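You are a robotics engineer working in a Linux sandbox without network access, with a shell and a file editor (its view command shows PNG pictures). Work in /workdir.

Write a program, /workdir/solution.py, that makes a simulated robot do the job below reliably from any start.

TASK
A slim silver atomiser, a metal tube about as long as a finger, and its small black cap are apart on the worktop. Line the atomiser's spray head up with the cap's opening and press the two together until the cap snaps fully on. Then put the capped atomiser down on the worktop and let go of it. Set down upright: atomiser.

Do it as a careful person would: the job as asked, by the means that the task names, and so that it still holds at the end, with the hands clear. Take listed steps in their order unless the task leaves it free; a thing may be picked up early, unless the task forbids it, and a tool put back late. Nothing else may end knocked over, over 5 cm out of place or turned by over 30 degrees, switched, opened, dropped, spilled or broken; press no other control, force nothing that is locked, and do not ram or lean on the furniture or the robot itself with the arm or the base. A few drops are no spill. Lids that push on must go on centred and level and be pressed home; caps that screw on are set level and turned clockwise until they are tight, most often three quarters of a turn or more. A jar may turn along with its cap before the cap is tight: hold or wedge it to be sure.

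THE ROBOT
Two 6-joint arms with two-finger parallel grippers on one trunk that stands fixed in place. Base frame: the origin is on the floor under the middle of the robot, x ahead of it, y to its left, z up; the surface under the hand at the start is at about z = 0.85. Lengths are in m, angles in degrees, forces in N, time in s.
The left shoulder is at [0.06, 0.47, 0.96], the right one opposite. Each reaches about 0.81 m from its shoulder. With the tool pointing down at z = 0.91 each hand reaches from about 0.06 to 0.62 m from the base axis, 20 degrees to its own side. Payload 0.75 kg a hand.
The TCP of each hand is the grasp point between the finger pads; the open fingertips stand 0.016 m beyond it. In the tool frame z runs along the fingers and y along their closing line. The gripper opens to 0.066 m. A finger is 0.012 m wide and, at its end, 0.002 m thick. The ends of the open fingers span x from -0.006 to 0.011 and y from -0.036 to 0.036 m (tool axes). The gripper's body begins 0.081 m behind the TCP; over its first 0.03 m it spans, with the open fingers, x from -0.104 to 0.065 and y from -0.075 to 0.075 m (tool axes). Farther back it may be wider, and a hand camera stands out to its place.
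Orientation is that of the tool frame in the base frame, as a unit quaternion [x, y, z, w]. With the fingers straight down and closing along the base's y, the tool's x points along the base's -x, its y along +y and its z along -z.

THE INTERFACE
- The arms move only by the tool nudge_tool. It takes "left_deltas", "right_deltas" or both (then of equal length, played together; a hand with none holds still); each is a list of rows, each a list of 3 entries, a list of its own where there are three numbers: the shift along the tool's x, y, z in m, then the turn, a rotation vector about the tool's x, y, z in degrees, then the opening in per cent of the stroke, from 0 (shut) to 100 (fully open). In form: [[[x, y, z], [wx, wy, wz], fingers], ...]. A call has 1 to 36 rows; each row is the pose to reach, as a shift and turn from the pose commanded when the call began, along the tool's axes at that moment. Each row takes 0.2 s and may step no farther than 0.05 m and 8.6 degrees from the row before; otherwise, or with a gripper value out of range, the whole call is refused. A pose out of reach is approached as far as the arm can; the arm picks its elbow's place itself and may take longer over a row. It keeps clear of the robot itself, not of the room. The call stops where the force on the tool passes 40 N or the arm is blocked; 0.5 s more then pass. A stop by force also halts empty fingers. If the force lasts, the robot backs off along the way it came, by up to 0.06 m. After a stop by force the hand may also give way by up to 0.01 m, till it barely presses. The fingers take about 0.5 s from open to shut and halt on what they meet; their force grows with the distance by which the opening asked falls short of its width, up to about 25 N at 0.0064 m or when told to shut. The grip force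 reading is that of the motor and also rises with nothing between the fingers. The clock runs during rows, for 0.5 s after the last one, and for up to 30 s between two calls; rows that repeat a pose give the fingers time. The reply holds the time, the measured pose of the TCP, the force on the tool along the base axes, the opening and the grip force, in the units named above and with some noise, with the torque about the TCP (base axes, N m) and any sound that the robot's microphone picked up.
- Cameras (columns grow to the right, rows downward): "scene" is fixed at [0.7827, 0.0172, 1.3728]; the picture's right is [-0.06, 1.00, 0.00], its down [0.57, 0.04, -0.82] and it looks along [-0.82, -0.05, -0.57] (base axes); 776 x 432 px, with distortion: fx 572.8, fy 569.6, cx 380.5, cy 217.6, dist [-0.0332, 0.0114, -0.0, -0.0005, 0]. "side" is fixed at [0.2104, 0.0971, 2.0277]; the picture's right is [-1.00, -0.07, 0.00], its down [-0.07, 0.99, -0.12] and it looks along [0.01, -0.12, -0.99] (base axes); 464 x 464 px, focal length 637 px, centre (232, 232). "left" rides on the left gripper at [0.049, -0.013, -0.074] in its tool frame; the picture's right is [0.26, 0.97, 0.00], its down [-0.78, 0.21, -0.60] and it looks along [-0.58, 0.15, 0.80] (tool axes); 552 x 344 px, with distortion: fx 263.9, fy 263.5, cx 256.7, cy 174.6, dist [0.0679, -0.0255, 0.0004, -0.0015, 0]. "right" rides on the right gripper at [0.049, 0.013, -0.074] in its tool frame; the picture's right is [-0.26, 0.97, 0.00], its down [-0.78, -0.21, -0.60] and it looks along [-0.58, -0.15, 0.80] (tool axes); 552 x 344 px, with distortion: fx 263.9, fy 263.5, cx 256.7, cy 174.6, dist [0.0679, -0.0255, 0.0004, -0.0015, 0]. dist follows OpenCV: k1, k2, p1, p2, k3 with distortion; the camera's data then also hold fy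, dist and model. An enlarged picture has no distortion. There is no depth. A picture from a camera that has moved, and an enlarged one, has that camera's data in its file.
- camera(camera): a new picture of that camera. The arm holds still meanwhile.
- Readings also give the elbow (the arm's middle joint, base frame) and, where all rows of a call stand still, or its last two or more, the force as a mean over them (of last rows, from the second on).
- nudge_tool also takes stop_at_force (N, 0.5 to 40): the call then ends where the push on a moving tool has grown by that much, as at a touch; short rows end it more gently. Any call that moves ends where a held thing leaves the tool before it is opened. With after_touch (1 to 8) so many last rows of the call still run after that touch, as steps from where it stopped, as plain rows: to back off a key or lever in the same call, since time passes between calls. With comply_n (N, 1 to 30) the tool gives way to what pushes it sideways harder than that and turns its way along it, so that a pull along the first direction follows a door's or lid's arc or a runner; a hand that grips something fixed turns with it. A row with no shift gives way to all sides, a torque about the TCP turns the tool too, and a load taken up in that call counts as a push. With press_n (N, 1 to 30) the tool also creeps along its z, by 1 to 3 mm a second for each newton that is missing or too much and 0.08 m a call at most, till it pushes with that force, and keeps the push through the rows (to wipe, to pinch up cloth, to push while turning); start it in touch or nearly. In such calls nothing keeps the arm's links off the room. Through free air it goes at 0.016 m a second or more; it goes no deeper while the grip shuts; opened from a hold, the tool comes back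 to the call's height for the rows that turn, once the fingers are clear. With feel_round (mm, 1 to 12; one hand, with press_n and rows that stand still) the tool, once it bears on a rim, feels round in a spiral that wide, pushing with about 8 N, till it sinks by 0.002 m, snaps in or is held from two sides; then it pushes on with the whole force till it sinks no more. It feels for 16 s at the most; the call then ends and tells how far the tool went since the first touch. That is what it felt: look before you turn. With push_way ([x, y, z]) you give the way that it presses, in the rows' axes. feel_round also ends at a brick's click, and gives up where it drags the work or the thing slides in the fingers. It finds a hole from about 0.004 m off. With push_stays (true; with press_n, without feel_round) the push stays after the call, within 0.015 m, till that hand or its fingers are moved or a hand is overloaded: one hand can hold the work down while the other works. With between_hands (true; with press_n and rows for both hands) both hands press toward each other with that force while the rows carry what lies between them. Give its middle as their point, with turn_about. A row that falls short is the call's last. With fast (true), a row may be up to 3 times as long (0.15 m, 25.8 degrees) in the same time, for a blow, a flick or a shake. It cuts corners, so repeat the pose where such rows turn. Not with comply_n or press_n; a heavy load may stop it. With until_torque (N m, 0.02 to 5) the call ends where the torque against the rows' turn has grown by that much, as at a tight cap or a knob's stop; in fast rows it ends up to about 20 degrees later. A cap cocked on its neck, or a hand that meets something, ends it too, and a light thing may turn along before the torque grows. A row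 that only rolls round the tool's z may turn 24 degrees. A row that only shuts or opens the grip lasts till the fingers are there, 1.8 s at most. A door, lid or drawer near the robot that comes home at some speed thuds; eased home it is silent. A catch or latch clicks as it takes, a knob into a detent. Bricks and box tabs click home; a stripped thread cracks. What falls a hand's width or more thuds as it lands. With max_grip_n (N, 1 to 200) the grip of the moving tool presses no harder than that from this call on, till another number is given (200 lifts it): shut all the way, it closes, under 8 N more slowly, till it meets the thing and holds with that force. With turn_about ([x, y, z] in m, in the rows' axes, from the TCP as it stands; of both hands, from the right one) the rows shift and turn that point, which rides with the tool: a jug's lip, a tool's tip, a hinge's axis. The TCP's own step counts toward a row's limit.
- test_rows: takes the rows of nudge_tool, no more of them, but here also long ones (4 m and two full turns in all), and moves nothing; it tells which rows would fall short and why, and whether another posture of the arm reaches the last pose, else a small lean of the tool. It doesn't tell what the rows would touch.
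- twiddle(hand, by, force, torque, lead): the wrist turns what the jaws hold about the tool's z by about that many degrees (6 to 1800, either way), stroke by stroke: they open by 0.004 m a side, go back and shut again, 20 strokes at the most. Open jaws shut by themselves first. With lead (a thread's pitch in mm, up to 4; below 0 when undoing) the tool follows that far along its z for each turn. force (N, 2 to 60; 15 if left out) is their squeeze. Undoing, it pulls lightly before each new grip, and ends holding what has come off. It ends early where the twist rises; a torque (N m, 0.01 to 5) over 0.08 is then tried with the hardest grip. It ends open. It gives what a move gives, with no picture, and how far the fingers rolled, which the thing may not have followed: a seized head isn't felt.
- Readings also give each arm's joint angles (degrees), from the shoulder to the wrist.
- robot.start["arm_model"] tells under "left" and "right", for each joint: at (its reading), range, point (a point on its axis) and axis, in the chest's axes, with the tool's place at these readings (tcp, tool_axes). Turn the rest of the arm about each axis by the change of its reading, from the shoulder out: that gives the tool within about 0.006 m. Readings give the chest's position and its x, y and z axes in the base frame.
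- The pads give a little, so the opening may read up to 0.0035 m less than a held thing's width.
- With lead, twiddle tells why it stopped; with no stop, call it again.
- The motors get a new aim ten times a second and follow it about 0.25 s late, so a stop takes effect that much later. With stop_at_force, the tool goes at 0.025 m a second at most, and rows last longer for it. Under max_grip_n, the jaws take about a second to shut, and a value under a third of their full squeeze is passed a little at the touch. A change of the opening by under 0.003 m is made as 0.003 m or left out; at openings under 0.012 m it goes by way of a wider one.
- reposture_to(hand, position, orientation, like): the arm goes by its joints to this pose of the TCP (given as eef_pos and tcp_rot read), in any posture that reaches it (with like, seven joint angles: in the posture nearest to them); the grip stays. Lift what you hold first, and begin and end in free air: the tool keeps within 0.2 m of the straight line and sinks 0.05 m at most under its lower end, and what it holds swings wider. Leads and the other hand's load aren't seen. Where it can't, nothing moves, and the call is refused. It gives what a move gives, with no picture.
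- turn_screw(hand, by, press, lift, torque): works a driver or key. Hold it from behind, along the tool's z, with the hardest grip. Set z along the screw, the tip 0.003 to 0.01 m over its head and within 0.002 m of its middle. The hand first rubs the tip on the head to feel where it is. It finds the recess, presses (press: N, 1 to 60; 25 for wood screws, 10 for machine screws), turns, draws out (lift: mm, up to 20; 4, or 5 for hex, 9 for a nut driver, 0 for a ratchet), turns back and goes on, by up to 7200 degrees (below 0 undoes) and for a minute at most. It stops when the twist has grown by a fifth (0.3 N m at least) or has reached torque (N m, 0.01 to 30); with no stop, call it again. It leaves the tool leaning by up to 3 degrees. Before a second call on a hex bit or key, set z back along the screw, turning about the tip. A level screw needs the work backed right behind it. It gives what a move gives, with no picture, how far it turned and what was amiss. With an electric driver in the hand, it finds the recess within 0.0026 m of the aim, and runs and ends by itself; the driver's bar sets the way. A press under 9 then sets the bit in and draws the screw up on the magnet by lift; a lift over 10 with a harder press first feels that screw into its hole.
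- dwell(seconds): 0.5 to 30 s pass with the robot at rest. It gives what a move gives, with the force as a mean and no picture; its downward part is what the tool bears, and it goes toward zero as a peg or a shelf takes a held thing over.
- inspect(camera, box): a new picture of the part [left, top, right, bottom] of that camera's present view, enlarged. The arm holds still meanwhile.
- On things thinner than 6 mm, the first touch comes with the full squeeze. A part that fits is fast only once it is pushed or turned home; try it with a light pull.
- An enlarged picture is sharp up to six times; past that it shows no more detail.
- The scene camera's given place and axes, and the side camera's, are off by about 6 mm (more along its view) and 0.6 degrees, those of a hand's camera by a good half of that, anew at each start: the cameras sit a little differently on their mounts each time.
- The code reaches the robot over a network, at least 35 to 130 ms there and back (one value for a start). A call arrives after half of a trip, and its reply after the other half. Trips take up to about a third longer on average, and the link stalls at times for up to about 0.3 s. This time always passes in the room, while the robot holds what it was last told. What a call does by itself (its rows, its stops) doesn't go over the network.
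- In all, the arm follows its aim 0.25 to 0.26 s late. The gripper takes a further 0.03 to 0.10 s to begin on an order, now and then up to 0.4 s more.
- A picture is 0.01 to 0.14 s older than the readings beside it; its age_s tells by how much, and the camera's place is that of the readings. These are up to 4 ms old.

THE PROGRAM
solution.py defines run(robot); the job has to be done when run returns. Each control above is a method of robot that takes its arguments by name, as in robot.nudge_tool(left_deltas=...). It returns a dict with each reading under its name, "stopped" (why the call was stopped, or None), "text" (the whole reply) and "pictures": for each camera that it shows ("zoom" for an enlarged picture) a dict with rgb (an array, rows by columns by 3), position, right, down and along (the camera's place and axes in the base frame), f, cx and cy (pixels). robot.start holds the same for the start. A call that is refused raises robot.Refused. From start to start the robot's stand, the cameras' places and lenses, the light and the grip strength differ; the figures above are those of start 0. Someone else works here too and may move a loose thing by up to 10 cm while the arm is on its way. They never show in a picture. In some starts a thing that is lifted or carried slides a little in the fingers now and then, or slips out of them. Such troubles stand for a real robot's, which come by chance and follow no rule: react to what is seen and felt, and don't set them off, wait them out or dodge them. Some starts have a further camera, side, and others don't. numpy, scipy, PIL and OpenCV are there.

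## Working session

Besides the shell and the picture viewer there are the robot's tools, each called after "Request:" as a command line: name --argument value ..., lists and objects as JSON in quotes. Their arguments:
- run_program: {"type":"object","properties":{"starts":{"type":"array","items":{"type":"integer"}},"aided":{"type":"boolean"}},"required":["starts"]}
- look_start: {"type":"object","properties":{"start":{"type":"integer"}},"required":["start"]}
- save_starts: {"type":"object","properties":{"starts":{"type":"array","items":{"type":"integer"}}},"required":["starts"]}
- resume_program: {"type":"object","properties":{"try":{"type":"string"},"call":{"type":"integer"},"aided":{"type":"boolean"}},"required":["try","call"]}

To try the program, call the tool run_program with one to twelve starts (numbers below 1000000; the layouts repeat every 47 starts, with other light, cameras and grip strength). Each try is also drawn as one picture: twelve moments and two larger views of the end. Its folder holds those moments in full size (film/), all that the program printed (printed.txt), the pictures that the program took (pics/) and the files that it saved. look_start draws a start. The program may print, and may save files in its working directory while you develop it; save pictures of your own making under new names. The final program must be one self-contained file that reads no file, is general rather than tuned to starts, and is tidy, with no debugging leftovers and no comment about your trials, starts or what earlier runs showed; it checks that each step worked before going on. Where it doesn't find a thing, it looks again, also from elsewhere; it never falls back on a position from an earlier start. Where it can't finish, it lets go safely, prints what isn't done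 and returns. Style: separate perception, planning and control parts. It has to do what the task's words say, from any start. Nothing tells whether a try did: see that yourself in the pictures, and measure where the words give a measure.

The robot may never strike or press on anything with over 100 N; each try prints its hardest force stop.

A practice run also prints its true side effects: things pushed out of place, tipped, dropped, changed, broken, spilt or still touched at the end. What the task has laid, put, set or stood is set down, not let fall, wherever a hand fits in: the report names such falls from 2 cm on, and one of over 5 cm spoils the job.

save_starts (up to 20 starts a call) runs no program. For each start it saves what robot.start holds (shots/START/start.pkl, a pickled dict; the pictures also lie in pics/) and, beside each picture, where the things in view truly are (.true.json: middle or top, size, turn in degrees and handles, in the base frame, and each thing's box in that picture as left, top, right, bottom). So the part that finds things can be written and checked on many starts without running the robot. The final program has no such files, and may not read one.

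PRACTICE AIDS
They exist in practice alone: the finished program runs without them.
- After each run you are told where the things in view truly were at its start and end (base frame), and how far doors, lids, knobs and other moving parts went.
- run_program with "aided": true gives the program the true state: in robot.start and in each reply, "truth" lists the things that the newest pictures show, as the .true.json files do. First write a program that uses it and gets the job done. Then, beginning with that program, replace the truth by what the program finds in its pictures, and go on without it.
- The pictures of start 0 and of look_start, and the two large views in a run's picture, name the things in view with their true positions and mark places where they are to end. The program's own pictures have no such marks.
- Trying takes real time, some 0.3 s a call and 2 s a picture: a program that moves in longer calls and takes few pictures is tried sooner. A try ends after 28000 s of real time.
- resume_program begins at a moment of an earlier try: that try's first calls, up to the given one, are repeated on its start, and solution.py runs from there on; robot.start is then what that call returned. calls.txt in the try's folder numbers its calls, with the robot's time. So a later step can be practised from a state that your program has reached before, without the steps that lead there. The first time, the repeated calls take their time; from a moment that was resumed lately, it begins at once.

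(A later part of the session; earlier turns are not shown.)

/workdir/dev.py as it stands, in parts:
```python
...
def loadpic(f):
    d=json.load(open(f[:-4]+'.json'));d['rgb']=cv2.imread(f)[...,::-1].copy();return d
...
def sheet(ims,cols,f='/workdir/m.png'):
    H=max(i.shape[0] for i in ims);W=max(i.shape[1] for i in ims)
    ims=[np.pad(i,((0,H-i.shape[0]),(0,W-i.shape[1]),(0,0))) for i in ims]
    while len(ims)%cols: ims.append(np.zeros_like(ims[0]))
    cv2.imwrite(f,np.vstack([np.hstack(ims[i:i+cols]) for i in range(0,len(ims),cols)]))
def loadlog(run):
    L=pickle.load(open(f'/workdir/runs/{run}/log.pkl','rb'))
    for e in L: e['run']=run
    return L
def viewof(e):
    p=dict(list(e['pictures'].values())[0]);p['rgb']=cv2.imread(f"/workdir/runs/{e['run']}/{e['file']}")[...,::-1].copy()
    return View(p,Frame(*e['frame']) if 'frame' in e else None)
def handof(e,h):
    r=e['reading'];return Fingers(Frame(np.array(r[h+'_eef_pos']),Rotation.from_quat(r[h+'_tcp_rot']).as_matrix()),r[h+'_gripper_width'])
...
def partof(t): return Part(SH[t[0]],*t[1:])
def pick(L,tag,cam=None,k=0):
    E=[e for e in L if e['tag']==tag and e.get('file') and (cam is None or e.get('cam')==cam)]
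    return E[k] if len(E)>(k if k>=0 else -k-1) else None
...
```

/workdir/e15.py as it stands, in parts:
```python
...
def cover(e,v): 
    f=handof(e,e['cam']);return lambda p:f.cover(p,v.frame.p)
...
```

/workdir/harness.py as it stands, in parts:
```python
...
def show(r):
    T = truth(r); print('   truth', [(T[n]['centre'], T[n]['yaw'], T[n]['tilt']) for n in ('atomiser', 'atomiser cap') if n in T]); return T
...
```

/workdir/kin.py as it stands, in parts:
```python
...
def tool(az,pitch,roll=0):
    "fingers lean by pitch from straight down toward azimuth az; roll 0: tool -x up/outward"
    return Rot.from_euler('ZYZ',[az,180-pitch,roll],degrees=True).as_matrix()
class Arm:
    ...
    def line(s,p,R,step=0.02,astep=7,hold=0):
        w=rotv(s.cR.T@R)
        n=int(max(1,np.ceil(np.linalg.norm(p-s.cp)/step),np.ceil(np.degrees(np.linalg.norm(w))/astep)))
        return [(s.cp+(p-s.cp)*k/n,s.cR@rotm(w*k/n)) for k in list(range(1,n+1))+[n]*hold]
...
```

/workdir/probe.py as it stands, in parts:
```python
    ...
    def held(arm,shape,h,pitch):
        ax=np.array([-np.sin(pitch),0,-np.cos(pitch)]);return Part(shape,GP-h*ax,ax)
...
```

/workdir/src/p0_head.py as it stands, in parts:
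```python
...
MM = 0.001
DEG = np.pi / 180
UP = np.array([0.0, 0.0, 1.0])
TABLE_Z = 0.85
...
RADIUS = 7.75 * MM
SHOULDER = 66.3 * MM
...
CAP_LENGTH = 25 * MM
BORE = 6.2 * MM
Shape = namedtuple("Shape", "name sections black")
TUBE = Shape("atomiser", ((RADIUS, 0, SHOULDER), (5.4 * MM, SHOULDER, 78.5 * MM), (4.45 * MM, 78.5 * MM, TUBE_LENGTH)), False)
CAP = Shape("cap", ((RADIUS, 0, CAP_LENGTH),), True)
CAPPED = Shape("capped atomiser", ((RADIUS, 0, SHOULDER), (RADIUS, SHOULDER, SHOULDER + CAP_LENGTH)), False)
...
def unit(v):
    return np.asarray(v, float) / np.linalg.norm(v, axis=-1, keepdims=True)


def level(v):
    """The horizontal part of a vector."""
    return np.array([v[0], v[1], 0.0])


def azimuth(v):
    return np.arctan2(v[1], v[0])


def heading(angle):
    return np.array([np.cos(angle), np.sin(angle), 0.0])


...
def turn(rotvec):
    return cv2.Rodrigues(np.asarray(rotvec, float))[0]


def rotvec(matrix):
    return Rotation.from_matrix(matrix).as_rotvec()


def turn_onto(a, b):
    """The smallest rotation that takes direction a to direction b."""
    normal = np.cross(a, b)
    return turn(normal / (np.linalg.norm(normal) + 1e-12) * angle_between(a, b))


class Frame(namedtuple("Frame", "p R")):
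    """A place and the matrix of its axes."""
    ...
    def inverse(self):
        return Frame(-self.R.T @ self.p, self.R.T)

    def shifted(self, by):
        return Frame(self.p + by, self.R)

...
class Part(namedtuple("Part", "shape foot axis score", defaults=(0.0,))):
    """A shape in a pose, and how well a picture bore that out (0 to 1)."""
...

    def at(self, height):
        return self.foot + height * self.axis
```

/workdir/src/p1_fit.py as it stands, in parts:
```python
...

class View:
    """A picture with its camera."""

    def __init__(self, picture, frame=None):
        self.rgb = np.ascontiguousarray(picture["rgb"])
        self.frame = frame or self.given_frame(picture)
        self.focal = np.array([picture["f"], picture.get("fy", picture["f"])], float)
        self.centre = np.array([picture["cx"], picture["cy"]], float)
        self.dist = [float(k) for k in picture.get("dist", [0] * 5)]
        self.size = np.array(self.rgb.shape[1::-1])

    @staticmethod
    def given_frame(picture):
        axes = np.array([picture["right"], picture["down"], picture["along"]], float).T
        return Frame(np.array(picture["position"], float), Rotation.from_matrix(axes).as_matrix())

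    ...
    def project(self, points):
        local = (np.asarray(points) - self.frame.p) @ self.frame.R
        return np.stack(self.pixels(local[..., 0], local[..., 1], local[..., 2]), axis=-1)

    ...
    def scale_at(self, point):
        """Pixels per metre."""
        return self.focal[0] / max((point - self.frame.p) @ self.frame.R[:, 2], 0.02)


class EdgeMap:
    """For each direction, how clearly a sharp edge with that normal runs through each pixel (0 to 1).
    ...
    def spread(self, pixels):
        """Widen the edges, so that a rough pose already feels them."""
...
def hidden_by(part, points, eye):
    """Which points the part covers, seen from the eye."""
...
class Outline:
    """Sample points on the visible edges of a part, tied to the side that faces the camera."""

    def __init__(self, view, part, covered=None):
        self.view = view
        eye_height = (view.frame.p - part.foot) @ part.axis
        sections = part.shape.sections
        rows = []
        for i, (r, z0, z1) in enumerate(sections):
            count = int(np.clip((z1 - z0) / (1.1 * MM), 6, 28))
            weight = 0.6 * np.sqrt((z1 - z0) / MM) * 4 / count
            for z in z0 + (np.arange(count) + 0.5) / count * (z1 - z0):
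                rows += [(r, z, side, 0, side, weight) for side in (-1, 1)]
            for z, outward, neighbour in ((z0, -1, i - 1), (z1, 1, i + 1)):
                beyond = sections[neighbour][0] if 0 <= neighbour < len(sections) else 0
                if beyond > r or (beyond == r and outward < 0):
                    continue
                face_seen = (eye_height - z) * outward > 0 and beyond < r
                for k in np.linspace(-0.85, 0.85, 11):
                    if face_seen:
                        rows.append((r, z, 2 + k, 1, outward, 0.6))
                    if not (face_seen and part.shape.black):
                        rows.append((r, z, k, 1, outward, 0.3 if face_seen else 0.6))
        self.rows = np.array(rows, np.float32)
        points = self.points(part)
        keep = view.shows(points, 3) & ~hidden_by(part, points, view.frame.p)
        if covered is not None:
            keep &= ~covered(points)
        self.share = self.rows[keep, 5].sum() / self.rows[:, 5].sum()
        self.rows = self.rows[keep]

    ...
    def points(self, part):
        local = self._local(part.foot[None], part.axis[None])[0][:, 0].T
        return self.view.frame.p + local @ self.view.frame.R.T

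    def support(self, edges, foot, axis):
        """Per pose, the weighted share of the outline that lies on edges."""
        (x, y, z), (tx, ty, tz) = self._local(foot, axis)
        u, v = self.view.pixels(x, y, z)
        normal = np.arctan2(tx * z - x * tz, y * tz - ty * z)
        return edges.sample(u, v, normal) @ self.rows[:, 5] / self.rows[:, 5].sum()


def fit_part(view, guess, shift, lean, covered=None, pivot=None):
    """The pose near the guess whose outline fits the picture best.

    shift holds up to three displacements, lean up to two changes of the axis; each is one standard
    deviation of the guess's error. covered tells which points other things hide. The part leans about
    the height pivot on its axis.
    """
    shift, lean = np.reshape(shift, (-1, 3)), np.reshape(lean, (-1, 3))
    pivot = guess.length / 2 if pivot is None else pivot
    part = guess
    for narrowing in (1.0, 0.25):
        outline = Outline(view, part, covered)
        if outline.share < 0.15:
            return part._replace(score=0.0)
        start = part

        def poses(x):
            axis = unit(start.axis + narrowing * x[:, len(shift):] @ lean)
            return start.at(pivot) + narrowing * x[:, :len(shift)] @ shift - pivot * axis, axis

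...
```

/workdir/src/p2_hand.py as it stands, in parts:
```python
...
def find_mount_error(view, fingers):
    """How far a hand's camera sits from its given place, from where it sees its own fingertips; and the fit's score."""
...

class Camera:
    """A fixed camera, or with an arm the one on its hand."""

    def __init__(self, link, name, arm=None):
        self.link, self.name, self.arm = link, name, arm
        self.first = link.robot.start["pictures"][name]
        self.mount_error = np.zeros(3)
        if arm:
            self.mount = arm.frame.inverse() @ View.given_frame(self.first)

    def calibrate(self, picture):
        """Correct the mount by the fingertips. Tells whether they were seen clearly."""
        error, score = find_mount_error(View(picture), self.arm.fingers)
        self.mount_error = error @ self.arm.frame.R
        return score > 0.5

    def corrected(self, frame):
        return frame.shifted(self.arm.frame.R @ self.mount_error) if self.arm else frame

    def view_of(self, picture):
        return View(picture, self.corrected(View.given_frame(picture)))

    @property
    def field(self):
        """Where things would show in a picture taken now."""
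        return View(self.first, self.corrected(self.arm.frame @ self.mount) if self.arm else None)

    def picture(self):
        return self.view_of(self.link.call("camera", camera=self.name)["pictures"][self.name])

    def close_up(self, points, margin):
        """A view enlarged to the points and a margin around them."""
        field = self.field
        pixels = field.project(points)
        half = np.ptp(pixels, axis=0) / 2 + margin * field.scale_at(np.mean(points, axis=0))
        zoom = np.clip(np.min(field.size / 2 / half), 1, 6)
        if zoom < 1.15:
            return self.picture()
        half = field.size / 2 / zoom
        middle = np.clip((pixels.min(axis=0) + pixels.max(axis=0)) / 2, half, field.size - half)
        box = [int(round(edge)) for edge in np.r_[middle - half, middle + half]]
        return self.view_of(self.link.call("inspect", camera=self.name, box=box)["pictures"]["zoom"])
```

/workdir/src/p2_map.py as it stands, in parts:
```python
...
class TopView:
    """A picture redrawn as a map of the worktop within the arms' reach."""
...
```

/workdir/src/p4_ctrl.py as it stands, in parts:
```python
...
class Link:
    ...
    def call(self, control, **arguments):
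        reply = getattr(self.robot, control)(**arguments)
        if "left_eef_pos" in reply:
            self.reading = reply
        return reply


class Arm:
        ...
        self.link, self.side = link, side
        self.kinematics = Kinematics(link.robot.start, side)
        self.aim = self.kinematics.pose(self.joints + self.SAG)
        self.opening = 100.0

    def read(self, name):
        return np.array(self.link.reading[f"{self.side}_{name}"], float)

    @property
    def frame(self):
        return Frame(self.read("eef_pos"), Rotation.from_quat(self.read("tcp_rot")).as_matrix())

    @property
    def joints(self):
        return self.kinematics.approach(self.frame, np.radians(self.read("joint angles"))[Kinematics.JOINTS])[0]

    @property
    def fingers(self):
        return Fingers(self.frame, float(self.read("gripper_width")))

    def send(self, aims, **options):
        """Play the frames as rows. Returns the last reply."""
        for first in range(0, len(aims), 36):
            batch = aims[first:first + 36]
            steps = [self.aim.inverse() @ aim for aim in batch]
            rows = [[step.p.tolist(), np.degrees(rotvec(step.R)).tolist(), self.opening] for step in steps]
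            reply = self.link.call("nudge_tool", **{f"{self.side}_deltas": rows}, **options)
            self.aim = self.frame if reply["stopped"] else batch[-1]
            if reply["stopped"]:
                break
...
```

View /workdir/m.png

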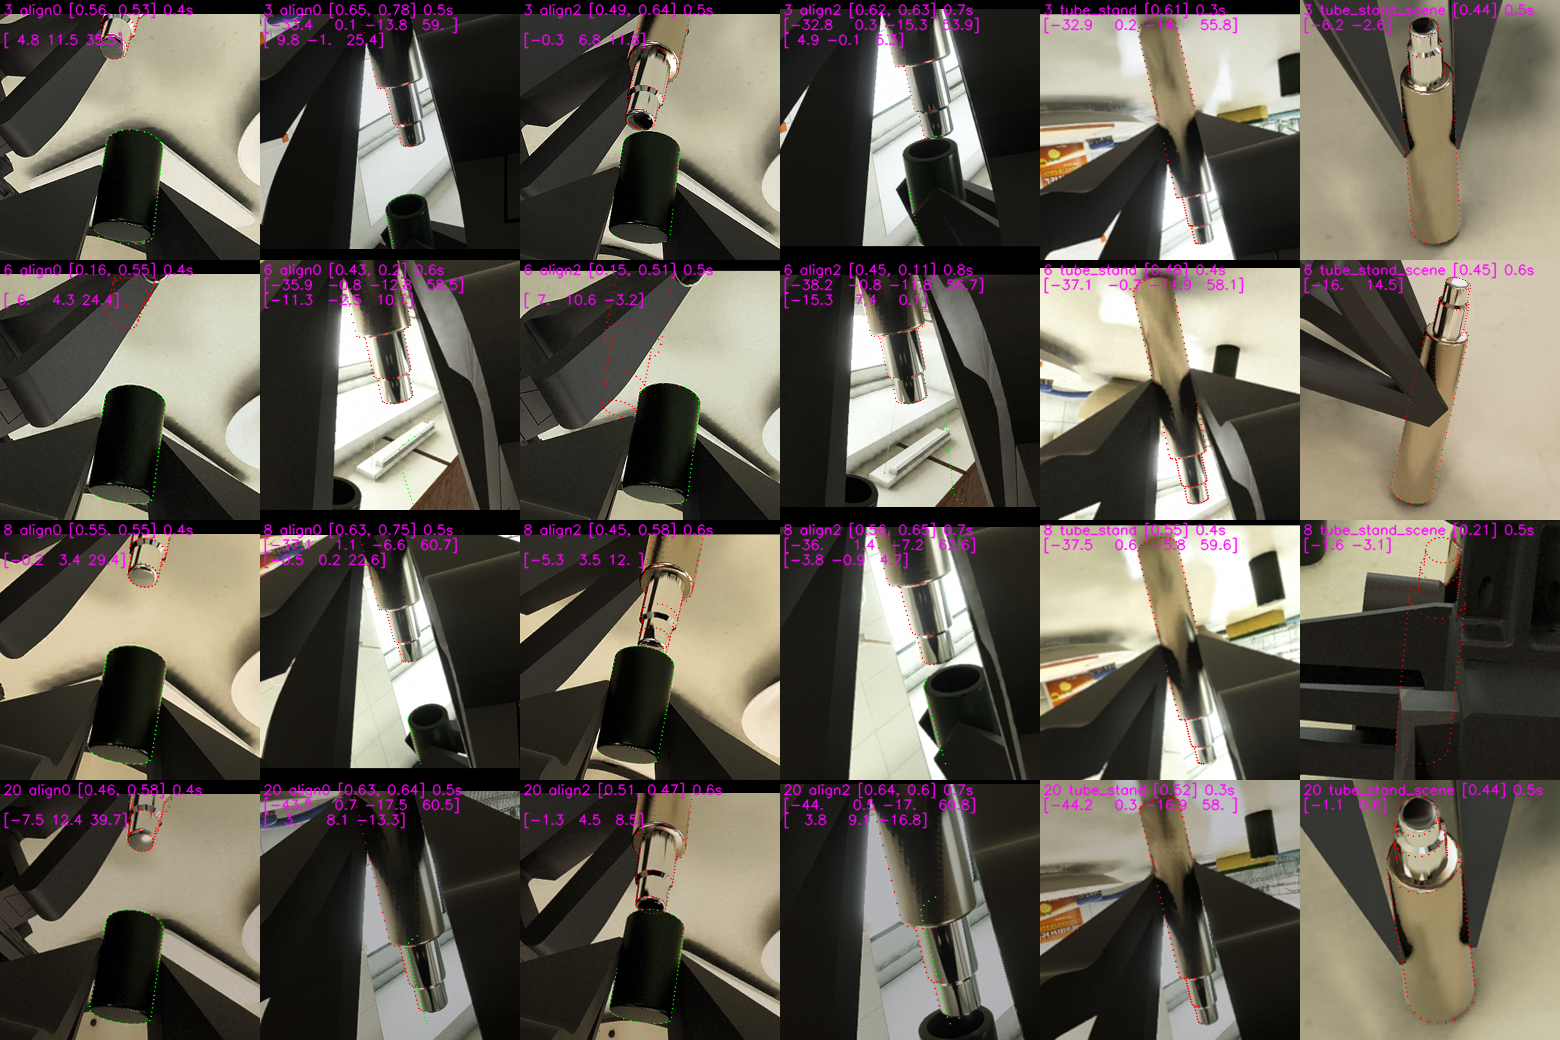

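```bash
cd /workdir; cat > f3.py <<'E'
from dev import *
from multiprocessing import Pool
from scipy.optimize import minimize
RUNS=['016_start2']+['017_start%d'%s for s in (3,4,7,8,13,20)]
def tube(d): return Shape('atomiser',((d[0]*MM,0,d[1]*MM),(d[2]*MM,d[1]*MM,d[3]*MM),(d[4]*MM,d[3]*MM,86*MM)),False)
def free(v,f,c,mk,d0,fixdepth=True):
    o=Outline(v,f,c);px=v.project(o.points(f));E=EdgeMap(v,(px.min(0)-30,px.max(0)+30),f.shape.black)
    base=np.array(f.shape.sections);rows=o.rows.copy()
    sec=np.array([np.argmin([abs(s[0]-r[0])*1e3+(0 if s[1]-1e-6<=r[1]<=s[2]+1e-6 else 9) for s in base]) for r in rows]);fr=(rows[:,1]-base[sec,1])/(base[sec,2]-base[sec,1])
    ray=unit(f.middle-v.frame.p);B=np.linalg.svd(ray[None])[2][1:];A=np.linalg.svd(f.axis[None])[2][1:]
    def cost(x):
        S=np.array(mk(d0+x[5:]*0.3).sections);o.rows=rows.copy();o.rows[:,0]=S[sec,0];o.rows[:,1]=S[sec,1]+fr*(S[sec,2]-S[sec,1])
        ax=unit(f.axis+x[2:4]@A*0.01);return -o.support(E,(f.middle+x[:2]@B*0.3*MM+(0 if fixdepth else x[4]*ray*MM)-ax*f.length/2)[None],ax[None])[0]+2e-4*x@x
    x=np.zeros(5+len(d0))
    for s in (3,1.5,0):
        E.spread(s);x=minimize(cost,x,method='Powell',options=dict(xtol=0.02,ftol=1e-4,maxfev=1500)).x
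    return d0+x[5:]*0.3,-cost(x),x[4]
def job(a):
    run,tag,cam,k=a;L=loadlog(run);e=pick(L,tag,cam,k);v=viewof(e);g=partof(e['note']['tube'])
    c=None if cam=='scene' else (lambda p:handof(e,cam).cover(p,v.frame.p))
    T={t['name']:t for t in e['truth']}
    if tag.startswith('clear'): 
        C=np.array(T['atomiser']['centre']);g=Part(CAPPED,C-0.043*UP,UP)
        f=fit_part(v,g,np.linalg.svd(unit(C-v.frame.p)[None])[2][1:]*8*MM,np.eye(3)[:2]*1*DEG)
        return tag,run,f.score,free(v,f,c,lambda d:Shape('c',((d[0]*MM,0,d[1]*MM),(d[2]*MM,d[1]*MM,d[3]*MM)),False),np.array([7.75,66.3,7.75,91.3]))
    if cam=='scene':
        C=np.array(T['atomiser']['centre']);g=g._replace(foot=C-0.043*g.axis)
        f=fit_part(v,g,np.linalg.svd(unit(C-v.frame.p)[None])[2][1:]*8*MM,np.eye(3)[:2]*4*DEG)
    else: f=fit_part(v,g,np.diag([8,8,6])*MM,np.linalg.svd(g.axis[None])[2][1:]*4*DEG,c)
    return tag,run,f.score,free(v,f,c,tube,np.array([7.75,66.3,5.4,78.5,4.45]),cam=='scene')
if __name__=='__main__':
    with Pool(2) as P: R=P.map(job,[(r,*s) for s in [('tube_stand_scene','scene',0),('clear_scene','scene',0),('tube_near','right',0),('tube_up','right',0)] for r in RUNS])
    for t,r,s,(d,s2,z) in R: print(t,r[9:],round(s,2),round(s2,2),np.round(d,2),round(z,1))
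E
python f3.py
```

```text
tube_stand_scene 2 0.48 0.6 [ 7.7  65.77  4.91 78.26  4.01] 0.0
tube_stand_scene 3 0.38 0.54 [ 7.35 66.2   4.62 77.74  3.79] 0.0
tube_stand_scene 4 0.45 0.59 [ 7.89 66.03  5.24 78.89  4.27] 0.0
tube_stand_scene 7 0.36 0.47 [ 7.43 66.09  5.17 78.66  4.26] 0.0
tube_stand_scene 8 0.16 0.16 [ 7.39 66.43  6.35 78.43  5.57] 0.0
tube_stand_scene 13 0.25 0.27 [ 8.33 66.36  5.24 78.86  4.43] -0.0
tube_stand_scene 20 0.36 0.47 [ 7.51 66.83  4.69 77.77  3.86] 0.0
clear_scene 2 0.62 0.64 [ 7.74 66.97  7.69 91.31] -0.0
clear_scene 3 0.58 0.64 [ 7.61 66.61  7.7  91.31] 0.0
clear_scene 4 0.72 0.83 [ 7.82 66.43  7.82 90.95] -0.0
clear_scene 7 0.47 0.55 [ 7.69 67.13  7.6  91.03] -0.0
clear_scene 8 0.2 0.2 [ 7.89 66.26  8.   90.82] -0.0
clear_scene 13 0.4 0.47 [ 7.71 67.2   7.65 91.15] 0.0
clear_scene 20 0.44 0.49 [ 7.55 66.67  7.55 91.27] 0.0
tube_near 2 0.56 0.52 [ 7.27 65.22  4.1  78.49  2.77] -0.1
tube_near 3 0.58 0.65 [ 5.36 65.79  5.19 78.4   4.22] -1.7
tube_near 4 0.47 0.53 [ 5.58 66.32  3.86 78.44  2.71] -2.2
tube_near 7 0.5 0.6 [ 5.4  66.3   5.18 78.83  4.23] -1.4
tube_near 8 0.61 0.59 [ 7.67 65.89  5.38 78.46  4.39] -0.2
tube_near 13 0.49 0.51 [ 7.11 66.2   5.32 78.01  3.13] -1.0
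tube_near 20 0.48 0.52 [ 5.74 66.9   5.22 78.42  3.63] -1.7
tube_up 2 0.51 0.59 [ 7.78 65.64  3.35 78.78  3.32] -0.6
tube_up 3 0.58 0.69 [ 7.83 66.38  3.63 78.71  2.54] -0.5
tube_up 4 0.53 0.61 [ 7.7  65.42  2.72 79.11  3.57] -0.5
tube_up 7 0.5 0.63 [ 7.81 65.49  3.53 78.99  3.43] -0.5
tube_up 8 0.58 0.73 [ 7.87 66.04  2.62 79.19  3.54] -0.5
tube_up 13 0.4 0.49 [ 8.32 70.94  4.74 80.55  4.69] 0.6
tube_up 20 0.54 0.68 [ 7.92 65.8   4.24 78.85  3.66] 0.2
```

```bash
cd /workdir; cat > f4.py <<'E'
from dev import *
ims=[]
for run,tag,cam in (('017_start6','align0','right'),('017_start3','align2','right'),('017_start8','align2','right'),('017_start4','align1','right'),('017_start7','align1','right'),('017_start13','align1','right')):
    L=loadlog(run);e=pick(L,tag,cam);v=viewof(e);c=lambda p:handof(e,cam).cover(p,v.frame.p)
    e0=pick(L,'tube_stand',cam);v0=viewof(e0);g=partof(e0['note']['tube']);y=handof(e0,cam).tool.R[:,1];n=np.cross(g.axis,y)
    f=fit_part(v0,g,[g.axis*6*MM,n*3*MM,y*0.5*MM],[n*6*DEG,y*0.7*DEG],lambda p:handof(e0,cam).cover(p,v0.frame.p),0.042)
    f=handof(e,cam).tool@(handof(e0,cam).tool.inverse()@f)
    l=unit(np.cross(f.axis,f.foot-v.frame.p));h,w=np.meshgrid(np.arange(100,55,-0.05),np.arange(-10,10,0.05),indexing='ij')
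    im=cv2.remap(v.rgb[...,::-1].copy(),v.project(f.foot+h[...,None]*MM*f.axis+w[...,None]*MM*l).astype(np.float32),None,cv2.INTER_CUBIC)
    im=(255*(im/255.)**0.6).astype(np.uint8)
    for k in range(-10,10): cv2.line(im,(200+20*k,0),(200+20*k,900),(0,0,255) if k%5==0 else (0,200,0),1) if 0 else [cv2.line(im,(200+20*k,yy),(200+20*k,yy+12),(0,0,255) if k%5==0 else (0,200,0),1) for yy in range(40,900,100)]
    ims.append(im)
sheet(ims[:4],4)
E
python f4.py
```

```text
(no output)
```

View /workdir/m.png

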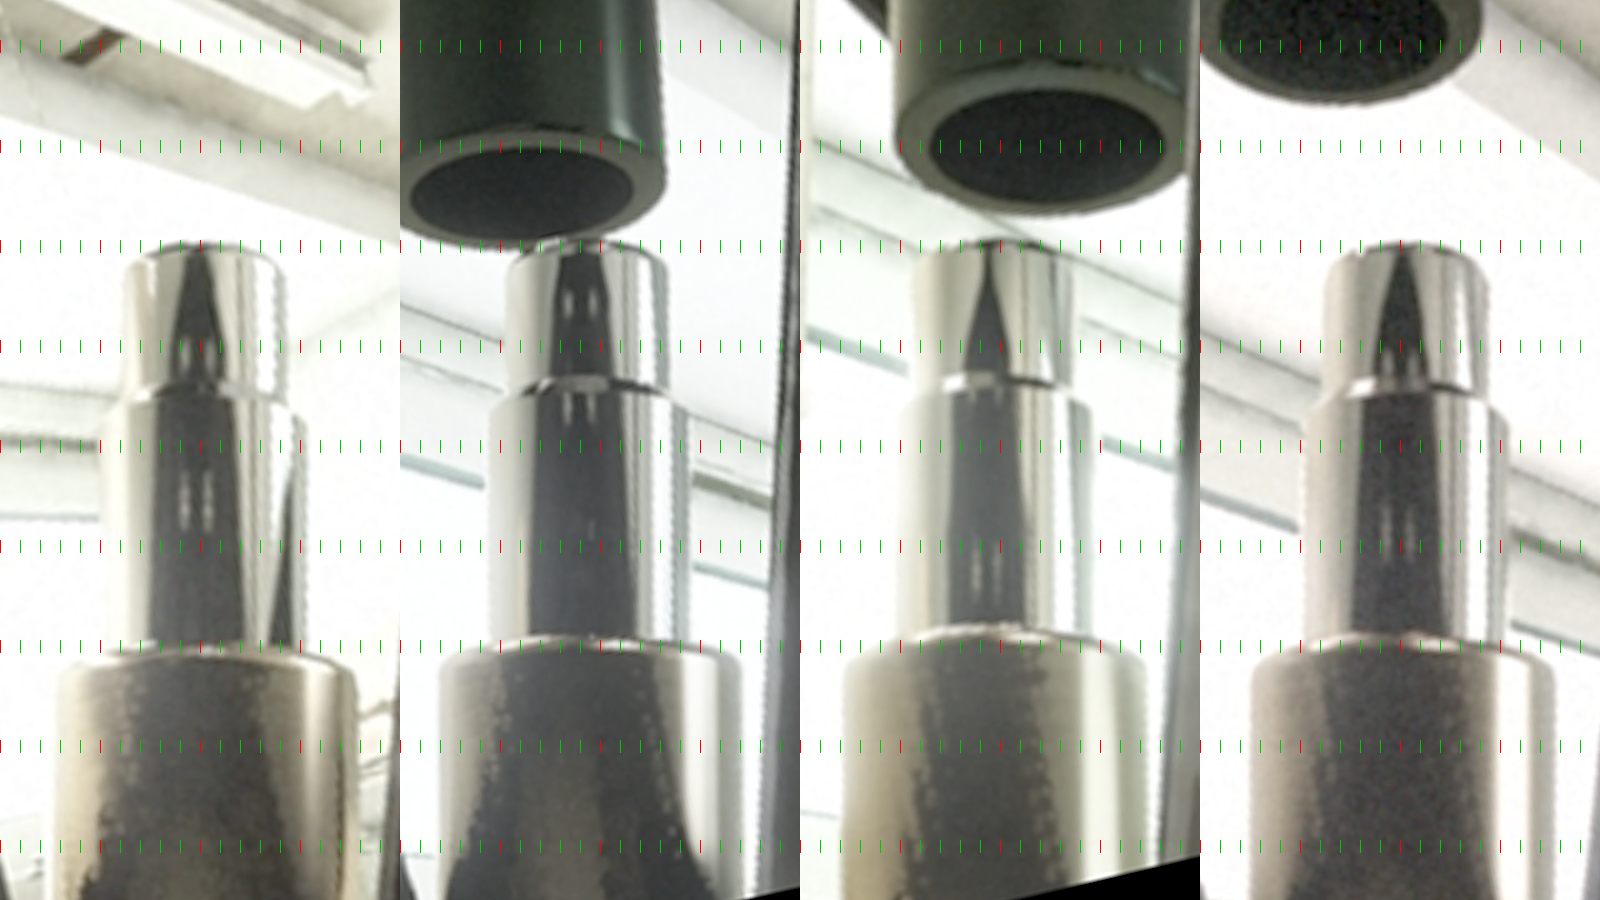

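```bash
cd /workdir; python e13.py | head -8; mkdir -p old; cp src/*.py old/; git init -q 2>/dev/null; mv src/p2_hand.py src/p3_cam.py; mv src/p3_plan.py src/p4_plan.py; mv src/p4_ctrl.py src/p5_arm.py
python - <<'E'
import re
def sub(f,a,b):
    s=open(f).read();assert a in s,(f,a);open(f,'w').write(s.replace(a,b,1))
f='src/p0_head.py'
sub(f,'BORE = 6.2','BORE = 6.0');sub(f,'(5.4 * MM, SHOULDER','(5.2 * MM, SHOULDER');sub(f,'(4.45 * MM, 78.5','(4.2 * MM, 78.5')
sub(f,'''    def at(self, height):
        return self.foot + height * self.axis
''','''    @property
    def top(self):
        return self.at(self.length)

    @property
    def ends(self):
        return [self.foot, self.top]

    def at(self, height):
        return self.foot + height * self.axis

    def reversed(self):
        return self._replace(foot=self.top, axis=-self.axis)
''')
sub(f,'''def azimuth(v):''','''def distance(a, b):
    return np.linalg.norm(a - b, axis=-1)


def azimuth(v):''')
sub(f,'''    def shifted(self, by):''','''    def place(self, points):
        return self.p + points @ self.R.T

    def shifted(self, by):''')
f='src/p1_fit.py'
sub(f,'''    """A picture with its camera."""

    def __init__(self, picture, frame=None):
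''','''    """A picture with its camera, and the fingers that may be in the way."""

    def __init__(self, picture, frame=None, fingers=None):
        self.fingers = fingers
''')
sub(f,'def __init__(self, view, part, covered=None):','def __init__(self, view, part, behind=None):')
sub(f,'''        if covered is not None:
            keep &= ~covered(points)
''','''        if view.fingers:
            keep &= ~view.fingers.cover(points, view.frame.p)
        if behind:
            keep &= ~hidden_by(behind, points, view.frame.p)
''')
sub(f,'''                        rows.append((r, z, k, 1, outward, 0.3 if face_seen else 0.6))
''','''                        rows.append((r, z, k, 1, outward, 0.3 if face_seen else 0.6))
                    elif outward < 0 and opening:
                        rows += [(BORE, z, k, 1, 1, 0.5), (BORE, z, 2 + k, 1, -1, 0.5)]
''')
sub(f,'def __init__(self, view, part, behind=None):','def __init__(self, view, part, behind=None, opening=False):')
sub(f,'def fit_part(view, guess, shift, lean, covered=None, pivot=None):','def fit_part(view, guess, shift, lean, pivot=None, **outline_options):')
sub(f,'''deviation of the guess's error. covered tells which points other things hide. The part leans about
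    the height pivot on its axis.''','''deviation of the guess's error. The part leans about the height pivot on its axis.''')
sub(f,'outline = Outline(view, part, covered)','outline = Outline(view, part, **outline_options)')
s=open(f).read()
s+='''

def fit_resting(view, guess, spread):
    """Fit a part that stands or lies on the worktop."""
    if guess.standing:
        lean = np.eye(3)[:2] * 3 * DEG
    else:
        lean = [np.cross(UP, guess.axis) * min(spread / guess.length, 0.3), UP * 2.5 * DEG]
    return fit_part(view, guess, np.diag([spread, spread, min(spread, 6 * MM)]), lean)


def fit_held(view, guess, grip_height, slack):
    """Fit a part between the view's own fingers, where it can only slide and turn in the plane of the pads."""
    closing = view.fingers.tool.R[:, 1]
    across = np.cross(guess.axis, closing)
    shift = [guess.axis * 4 * MM * slack, across * 2.5 * MM * slack, closing * 0.5 * MM]
    return fit_part(view, guess, shift, [across * 5 * DEG * slack, closing * 0.7 * DEG], grip_height)


def sight_axes(view, part):
    """Directions at a part that is about upright: sideways in the picture, up in the picture, and away from the eye."""
    away = unit(part.top - view.frame.p)
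    sideways = unit(np.cross(away, part.axis))
    return np.array([sideways, np.cross(sideways, away), away])


def weighted_mean(estimates):
    """Fuses (vector, three directions, the standard deviations along them) into one vector."""
    weights = [directions.T @ np.diag(np.power(deviations, -2.0)) @ directions for _, directions, deviations in estimates]
    return np.linalg.solve(sum(weights), sum(weight @ vector for weight, (vector, _, _) in zip(weights, estimates)))


def cap_over_head(sightings):
    """From views of both parts, as if the tube were upright: the cap's opening from the head's top, and the cap's axis.

    A view is exact sideways and vague in depth, so two views from different sides complete each other.
    """
    offsets, axes = [], []
    for view, tube, cap, lean_error in sightings:
        upright = turn_onto(tube.axis, UP)
        directions = sight_axes(view, tube) @ upright.T
        offsets.append((upright @ (cap.foot - tube.top), directions, np.array([0.2, 0.8, 4]) * MM))
        axes.append((upright @ cap.axis, directions, np.array([lean_error, 3 * DEG, 3 * DEG])))
    return weighted_mean(offsets), unit(weighted_mean(axes))
'''
open(f,'w').write(s)
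f='src/p2_map.py'
s=open(f).read()
s+='''
    def bare(self, parts):
        """Which cells show even, empty worktop that joins the places of the parts; these count as empty."""
        slope = np.hypot(*np.gradient(np.log(cv2.GaussianBlur(self.grey, (0, 0), 1.2))))
        under_parts = np.any([distance(self.places, point) < 0.022 for part in parts for point in np.linspace(*part.ends, 6)], axis=0)
        even = self.seen & ((slope < 0.015) | under_parts) & (self.ground > 0.6 * np.median(self.ground[under_parts]))
        labels = cv2.connectedComponents(cv2.erode(even.astype(np.uint8), None), connectivity=4)[1]
        return np.isin(labels, labels[under_parts]) & (labels > 0)
'''
open(f,'w').write(s)
f='src/p3_cam.py'
s=open(f).read()
s=s[:s.index('class Camera:')]+'''class Camera:
    """A fixed camera, or with an arm the one on its hand."""

    def __init__(self, link, name, arm=None):
        self.link, self.name, self.arm = link, name, arm
        self.first = link.robot.start["pictures"][name]
        self.mount_error, self.calibrated = np.zeros(3), False
        if arm:
            self.mount = arm.frame.inverse() @ View.given_frame(self.first)
            self.calibrate(self.first)

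    def calibrate(self, picture):
        """Correct the mount by the open fingertips, if they show clearly."""
        error, score = find_mount_error(View(picture), self.arm.fingers)
        if score > 0.5:
            self.mount_error, self.calibrated = error @ self.arm.frame.R, True

    def view_of(self, picture, frame=None):
        if not self.arm:
            return View(picture)
        frame = frame or View.given_frame(picture)
        return View(picture, frame.shifted(self.arm.frame.R @ self.mount_error), self.arm.fingers)

    @property
    def field(self):
        """Where things would show in a picture taken now."""
        return self.view_of(self.first, self.arm and self.arm.frame @ self.mount)

    def picture(self):
        picture = self.link.call("camera", camera=self.name)["pictures"][self.name]
        if self.arm and not self.calibrated and self.arm.width > 0.06:
            self.calibrate(picture)
        return self.view_of(picture)

    def close_up(self, points, margin):
        """A view enlarged to the points and a margin around them."""
        field = self.field
        pixels = field.project(points)
        half = np.ptp(pixels, axis=0) / 2 + margin * field.scale_at(np.mean(points, axis=0))
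        zoom = np.clip(np.min(field.size / 2 / half), 1, 6)
        if zoom < 1.15:
            return self.picture()
        half = field.size / 2 / zoom
        middle = np.clip((pixels.min(axis=0) + pixels.max(axis=0)) / 2, half, field.size - half)
        box = [int(round(edge)) for edge in np.r_[middle - half, middle + half]]
        return self.view_of(self.link.call("inspect", camera=self.name, box=box)["pictures"]["zoom"])

    def check(self, part, spread):
        """The resting part as it is seen now, near where it is thought to be, or None."""
        seen = fit_resting(self.close_up(part.ends, RADIUS + 2.5 * spread), part, spread)
        return seen if seen.score > SEEN else None

    def find(self, shape, near=None):
        """Search the whole picture for a resting part, nearest places first. None if it doesn't show."""
        guesses = TopView(self.picture()).guesses(shape)
        if near is not None:
            guesses.sort(key=lambda guess: distance(guess.middle, near) / 0.15 - np.log(guess.score))
        fits = []
        for _ in range(4):
            if not guesses or any(fit.score > CLEARLY_SEEN for fit in fits):
                break
            rivals = [guess for guess in guesses if distance(guess.middle, guesses[0].middle) < 0.025]
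            guesses = [guess for guess in guesses if distance(guess.middle, rivals[0].middle) >= 0.025]
            view = self.close_up(rivals[0].ends, 0.025)
            rivals += [rival.reversed() for rival in rivals if not (rival.standing or shape.black)]
            fits += [fit_resting(view, rival, 6 * MM) for rival in rivals]
        best = max(fits, key=lambda fit: fit.score + (0.06 if fit.standing and shape.black else 0), default=None)
        return best if best and best.score > SEEN else None
'''
open(f,'w').write(s)
sub('src/p1_fit.py','''
class View:''','''
# How much of a fitted outline must lie on edges.
SEEN, CLEARLY_SEEN = 0.3, 0.48


class View:''')
E
cat > src/p4_plan.py <<'E'


# ======================================================================================= planning

class Kinematics:
    """One arm's chain of six joints."""

    JOINTS = [0, 1, 3, 4, 5, 6]

    def __init__(self, start, side):
        model = start["arm_model"][side]
        chest = Frame(np.array(start["chest position"], float), np.array(start["chest axes"], float).T)
        self.zero = np.radians(model["at"])[self.JOINTS]
        self.limits = np.radians(model["range"])[self.JOINTS].T + [[3 * DEG], [-3 * DEG]]
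        self.points = chest.place(np.array(model["point"])[self.JOINTS])
        self.axes = unit(np.array(model["axis"])[self.JOINTS] @ chest.R.T)
        self.tool = chest @ Frame(np.array(model["tcp"]), Rotation.from_matrix(np.transpose(model["tool_axes"])).as_matrix())
        self.shoulder = self.points[1]
        self.side = np.sign(self.shoulder[1])

    def chain(self, joints):
        """The tool's frame and its Jacobian."""
        link, points, axes = Frame(np.zeros(3), np.eye(3)), [], []
        for point, axis, angle in zip(self.points, self.axes, joints - self.zero):
            points.append(link.place(point))
            axes.append(link.R @ axis)
            rotation = turn(axis * angle)
            link = link @ Frame(point - rotation @ point, rotation)
        tool = link @ self.tool
        return tool, np.vstack([np.cross(axes, tool.p - np.array(points)).T, np.transpose(axes)])

    def pose(self, joints):
        return self.chain(joints)[0]

    def approach(self, frame, joints, rounds=40):
        """The joint angles, found from the given ones, that come nearest to the frame, and the distance left."""
        weights = np.array([1, 1, 1, 0.2, 0.2, 0.2])
        for _ in range(rounds):
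            tool, jacobian = self.chain(joints)
            error = weights * np.r_[frame.p - tool.p, rotvec(frame.R @ tool.R.T)]
            if error @ error < 1e-11:
                break
            jacobian = weights[:, None] * jacobian
            damping = (1e-6 + 0.05 * error @ error) * np.eye(6)
            joints = np.clip(joints + np.linalg.solve(jacobian.T @ jacobian + damping, jacobian.T @ error), *self.limits)
        return joints, np.linalg.norm(error)

    def posture(self, frame):
        """Joint angles that reach the frame with the elbow up and bent and the wrist bent forward, or None.

        Between two such postures the wrist never straightens, where it would follow rows badly.
        """
        for forearm in (0, 90, -90):
            for roll in (0, 120, -120):
                joints, error = self.approach(frame, np.r_[self.zero[:3], np.radians([forearm, 55, roll])])
                if error < 0.5 * MM and joints[4] > 5 * DEG and joints[2] < MAX_ELBOW:
                    return joints
        return None

    def reaches(self, *frames):
        return all(self.posture(frame) is not None for frame in frames)

    def bearing(self, point):
        return azimuth(point - self.shoulder)

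    def swing(self, start, goal, is_clear):
        """A path that turns all joints evenly, with the shoulder raised wherever is_clear asks for it."""
        path = []
        for joints in np.linspace(start, goal, int(np.abs(goal - start).max() / (4 * DEG)) + 3)[1:-1]:
            for _ in range(25):
                tool, jacobian = self.chain(joints)
                if is_clear(tool):
                    break
                joints[1] += np.sign(jacobian[2, 1]) * DEG
            path.append(joints)
        return path + [goal]


class Hull:
    """A hand with its camera as boxes in the tool's frame."""

    BODY = np.array([[[-104, -24, -130], [-55, 24, -88]], [[-60, -18, -125], [-15, 18, -100]], [[-25, -75, -111], [25, 75, -81]],
                     [[25, -30, -111], [65, 30, -81]], [[-25, -30, -220], [25, 30, -111]]]) * MM
    FINGERS = np.array([[[-25, -50, -81], [22, 50, -30]], [[-12, -40, -30], [14, 40, 14]]]) * MM

    def __init__(self, tool, held=None):
        self.tool = tool
        grid = np.reshape(np.meshgrid(*[np.linspace(0, 1, count) for count in (3, 5, 3)]), (3, -1)).T
        self.boxes = np.vstack([self.BODY, self.FINGERS])
        points = [low + grid * (high - low) for low, high in self.boxes]
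        self.points = tool.place(np.vstack(points + ([np.linspace(*held.ends, 6)] if held else [])))

    @property
    def height(self):
        return self.points[:, 2].min() - TABLE_Z

    def gap(self, other):
        local = self.tool.inverse().place(other.points)[:, None]
        return distance(local, np.clip(local, self.boxes[:, 0], self.boxes[:, 1])).min()


MAX_ELBOW = 150 * DEG
# Where a held part's axis crosses between the pads, in the tool's frame.
GRIP_POINT = np.array([3, 0, 8]) * MM
# Leaning farther with the camera uppermost, the gripper's body meets the worktop.
MAX_LEAN = 33 * DEG
# The angle between the hands, seen from above, while they work together.
HANDS_APART = 130 * DEG
# The height on a part's axis that is gripped, the fingers' pitch when it is held upright, and what will still do for each.
Grip = namedtuple("Grip", "height pitch heights pitches")
TUBE_GRIP = Grip(42 * MM, 60 * DEG, (28 * MM, 52 * MM), (47 * DEG, 69 * DEG))
GRIPS = {TUBE: TUBE_GRIP, CAPPED: TUBE_GRIP, CAP: Grip(15.5 * MM, 47 * DEG, (8 * MM, 26 * MM), (32 * DEG, 68 * DEG))}
Layout = namedtuple("Layout", "spot holder_toward capper_toward")


def hand_axes(toward, pitch, roll=0.0):
    """The tool's axes with the fingers leaning by pitch from straight down, toward that azimuth.

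    Without roll the hand's camera is on the lower side.
    """
    return Rotation.from_euler("ZYZ", [toward, np.pi - pitch, roll]).as_matrix()


def grip_of(held):
    """The gripped height and the pitch of a part given in the tool's frame."""
    return (GRIP_POINT - held.foot) @ held.axis, np.arctan2(-held.axis[0], -held.axis[2])


def well_held(held):
    grip = GRIPS[held.shape]
    return all(low < value < high for value, (low, high) in zip(grip_of(held), (grip.heights, grip.pitches)))


def frame_at(part, axes):
    return Frame(part.at(GRIPS[part.shape].height) - axes @ GRIP_POINT, axes)


def working_grip(part, toward):
    """The tool's frame for taking a resting part so that it can then be held upright."""
    pitch = GRIPS[part.shape].pitch
    if part.standing:
        return frame_at(part, turn_onto(UP, part.axis) @ hand_axes(toward, pitch))
    return frame_at(part, hand_axes(azimuth(-part.axis), min(np.pi / 2 - pitch, MAX_LEAN), np.pi))


def plain_grip(part, toward):
    """The tool's frame for taking a resting part from above, only to move it."""
    if part.standing:
        return working_grip(part, toward)
    along = -part.axis if heading(toward) @ part.axis < 0 else part.axis
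    return frame_at(part, hand_axes(azimuth(along), 0))


def way_out(part, grip):
    """The direction from which a hand comes to a resting part."""
    return -grip.R[:, 2] if part.standing else UP


def can_take(kinematics, part, grip):
    """Whether the arm reaches the grip and its approach, with the hand's body on the arm's side of the part."""
    from_own_side = level(grip.R[:, 2]) @ heading(kinematics.bearing(part.middle)) > -0.01
    return from_own_side and kinematics.reaches(grip.shifted(-0.015 * UP), grip.shifted(0.09 * way_out(part, grip)))


def upright_frame(held, foot, axis, toward):
    """The tool's frame that gives a held part this foot and this nearly vertical axis."""
    axes = hand_axes(toward, grip_of(held)[1])
    axes = turn_onto(axes @ held.axis, axis) @ axes
    return Frame(foot - axes @ held.foot, axes)


def lying_frame(held, middle, toward):
    """The tool's frame that lays a held part as flat as the hand allows, its foot toward that azimuth."""
    pitch = grip_of(held)[1]
    if pitch > 0:
        axes = hand_axes(toward, np.clip(np.pi / 2 - pitch, -MAX_LEAN, MAX_LEAN), np.pi)
    else:
        axes = hand_axes(toward, np.clip(np.pi / 2 + pitch, -MAX_LEAN, MAX_LEAN))
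    return Frame(middle - axes @ held.middle, axes)


def rank_spots(top_views, parts):
    """Places on the worktop, best first: near the first part, with empty worktop all round."""
    bare = np.any([top.bare(parts) for top in top_views], axis=0).astype(np.uint8)
    room = cv2.distanceTransform(bare, cv2.DIST_L2, 5)[::10, ::10].ravel() * TopView.CELL
    spots = top_views[0].places[::10, ::10].reshape(-1, 3) - RADIUS * UP
    cost = distance(spots, parts[0].middle) + 4 * np.maximum(0.08 - room, 0)
    return spots[np.argsort(cost)[:300]]


def plan_layout(holder, capper, spots, cap=None):
    """Where to hold the tube and from which sides, so that both arms reach it and a resting cap can still be taken."""
    for spot in spots:
        capper_toward = capper.bearing(spot) + capper.side * 12 * DEG
        layout = Layout(spot, capper_toward + capper.side * HANDS_APART, capper_toward)
        tube = Part(TUBE, spot, UP)
        holding = working_grip(tube, layout.holder_toward)
        capping = working_grip(Part(CAP, tube.top, UP), capper_toward)
        if (cap is None or leaves_room(holding, tube, cap, capper_toward)) and holder.reaches(holding) and capper.reaches(capping):
            return layout
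    return None


def leaves_room(holding, tube, cap, toward):
    """Whether the other hand gets at the resting cap while one holds the tube."""
    grip, obstacle = working_grip(cap, toward), Hull(holding, holding.inverse() @ tube)
    frames = [grip, grip.shifted(0.09 * way_out(cap, grip)), grip.shifted(0.06 * UP)]
    return all(Hull(frame).gap(obstacle) > 0.035 for frame in frames)


def parking_frame(kinematics):
    return Frame(np.array([0.28, 0.27 * kinematics.side, TABLE_Z + 0.2]), hand_axes(-kinematics.side * 40 * DEG, 15 * DEG))


def lookout_frames(kinematics):
    """Poses from which a hand's camera sees its half of the worktop."""
    places = [(0.26, 0.1), (0.38, 0.1), (0.28, 0.3)]
    axes = hand_axes(-kinematics.side * 35 * DEG, 0)
    return [Frame(np.array([x, y * kinematics.side, TABLE_Z + 0.22]), axes) for x, y in places]
E
python - <<'E'
exec(open('/workdir/dev.py').read())
st=pickle.load(open('shots/0/start.pkl','rb'));K=Kinematics(st,'right')
for x,y in ((0.317,-0.1),(0.417,0),(0.47,0.05),(0.5,0.08),(0.52,0),(0.25,0.05),(0.25,-0.18),(0.35,0.1)):
    p=Part(TUBE,np.array([x+0.043,y,0.858]),np.array([-1.,0,0]));g=working_grip(p,0);t=time.time();q=K.approach(g,np.radians([40,0,90,-30,55,-120]));print(x,y,np.round(np.degrees(q[0])),round(q[1],4),can_take(K,p,g),round(time.time()-t,2))
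ims=[]
for s in (1,3,5,7,13,18,24,21):
    T={t['name']:np.array(t['centre']) for t in json.load(open(glob.glob(f'shots/{s}/pics/*scene.true.json')[0]))['things'] if 'centre' in t}
    P=[Part(TUBE,T['atomiser']+[0.043,0,0],np.array([-1.,0,0])),Part(CAP,T['atomiser cap']-0.0125*UP,UP)]
    tv=[TopView(View(loadpic(glob.glob(f'shots/{s}/pics/*{c}.png')[0]))) for c in ('scene','side')]
    im=cv2.cvtColor(np.clip(tv[0].grey,0,255).astype(np.uint8),cv2.COLOR_GRAY2BGR);im[tv[0].bare(P),0]=0;im[tv[1].bare(P),2]//=2
    sp=rank_spots(tv[:1],P);t=time.time();lay=plan_layout(K,Kinematics(st,'left'),sp,P[1]);print(s,lay.spot-T['atomiser'],time.time()-t)
    cv2.circle(im,tuple(((lay.spot[:2]-TopView.CORNER)/TopView.CELL).astype(int)[::-1].tolist()),4,(0,0,255),-1);ims.append(cv2.resize(im,None,fx=0.75,fy=0.75))
sheet(ims,3)
E
```

```text
60 40 ['   1 hous-fing', '  16 hous-fing', '  24 hous-hous', '  30 hous-hous', '  37 hous-hous']   11 fing-fing
60 50 ['   8 rail-rail', '  25 hous-hous', '  34 hous-hous', '  43 hous-hous', '  54 hous-hous']   10 fing-fing
65 45 ['  11 hous-fing', '  27 hous-fing', '  40 hous-hous', '  47 hous-hous', '  56 hous-hous']   13 fing-fing
65 50 ['  14 rail-rail', '  32 hous-fing', '  46 hous-hous', '  54 hous-hous', '  65 hous-hous']   13 fing-fing
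55 50 ['   2 rail-rail', '  17 hous-hous', '  24 hous-hous', '  32 hous-hous', '  43 hous-hous']    8 fing-fing
50 50 ['   1 rail-rail', '   9 hous-hous', '  17 hous-hous', '  23 hous-hous', '  33 hous-hous']    6 fing-fing
45 50 ['   1 hous-hous', '   2 hous-hous', '   8 hous-hous', '  15 hous-hous', '  23 hous-hous']    3 fing-fing
40 40 ['   0 rail-fing', '   1 hous-hous', '   1 hous-hous', '   0 hous-hous', '   1 hous-hous']    1 hous-hous
0.317 -0.1 [ 68.  21. 107. -39.  47. -86.] 0.0 True 0.0
0.417 0 [  62.   44.   66.  -31.   59. -105.] 0.0 True 0.0
0.47 0.05 [  60.   67.   14.  -26.   80. -120.] 0.0382 False 0.07
0.5 0.08 [  59.   65.   26.  -26.   70. -118.] 0.1032 False 0.07
0.52 0 [  53.   60.   34.  -25.   68. -121.] 0.0 False 0.06
0.25 0.05 [ 81.  42.  68. -32.  68. -87.] 0.0 True 0.0
0.25 -0.18 [ 74.   6. 129. -44.  44. -74.] 0.0 True 0.0
0.35 0.1 [  72.   67.   21.  -29.   83. -107.] 0.0 False 0.06
1 [-0.027  0.03  -0.008] 0.005316972732543945
3 [-0.007 -0.06  -0.008] 0.004484415054321289
5 [-0.032  0.05  -0.008] 0.006673097610473633
7 [ 0.003 -0.11  -0.008] 0.0040035247802734375
13 [-0.022  0.045 -0.008] 0.0043451786041259766
18 [-0.007 -0.06  -0.008] 0.004324913024902344
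24 [-0.012  0.015 -0.008] 0.0040302276611328125
21 [-0.012 -0.005 -0.008] 0.004099607467651367
```

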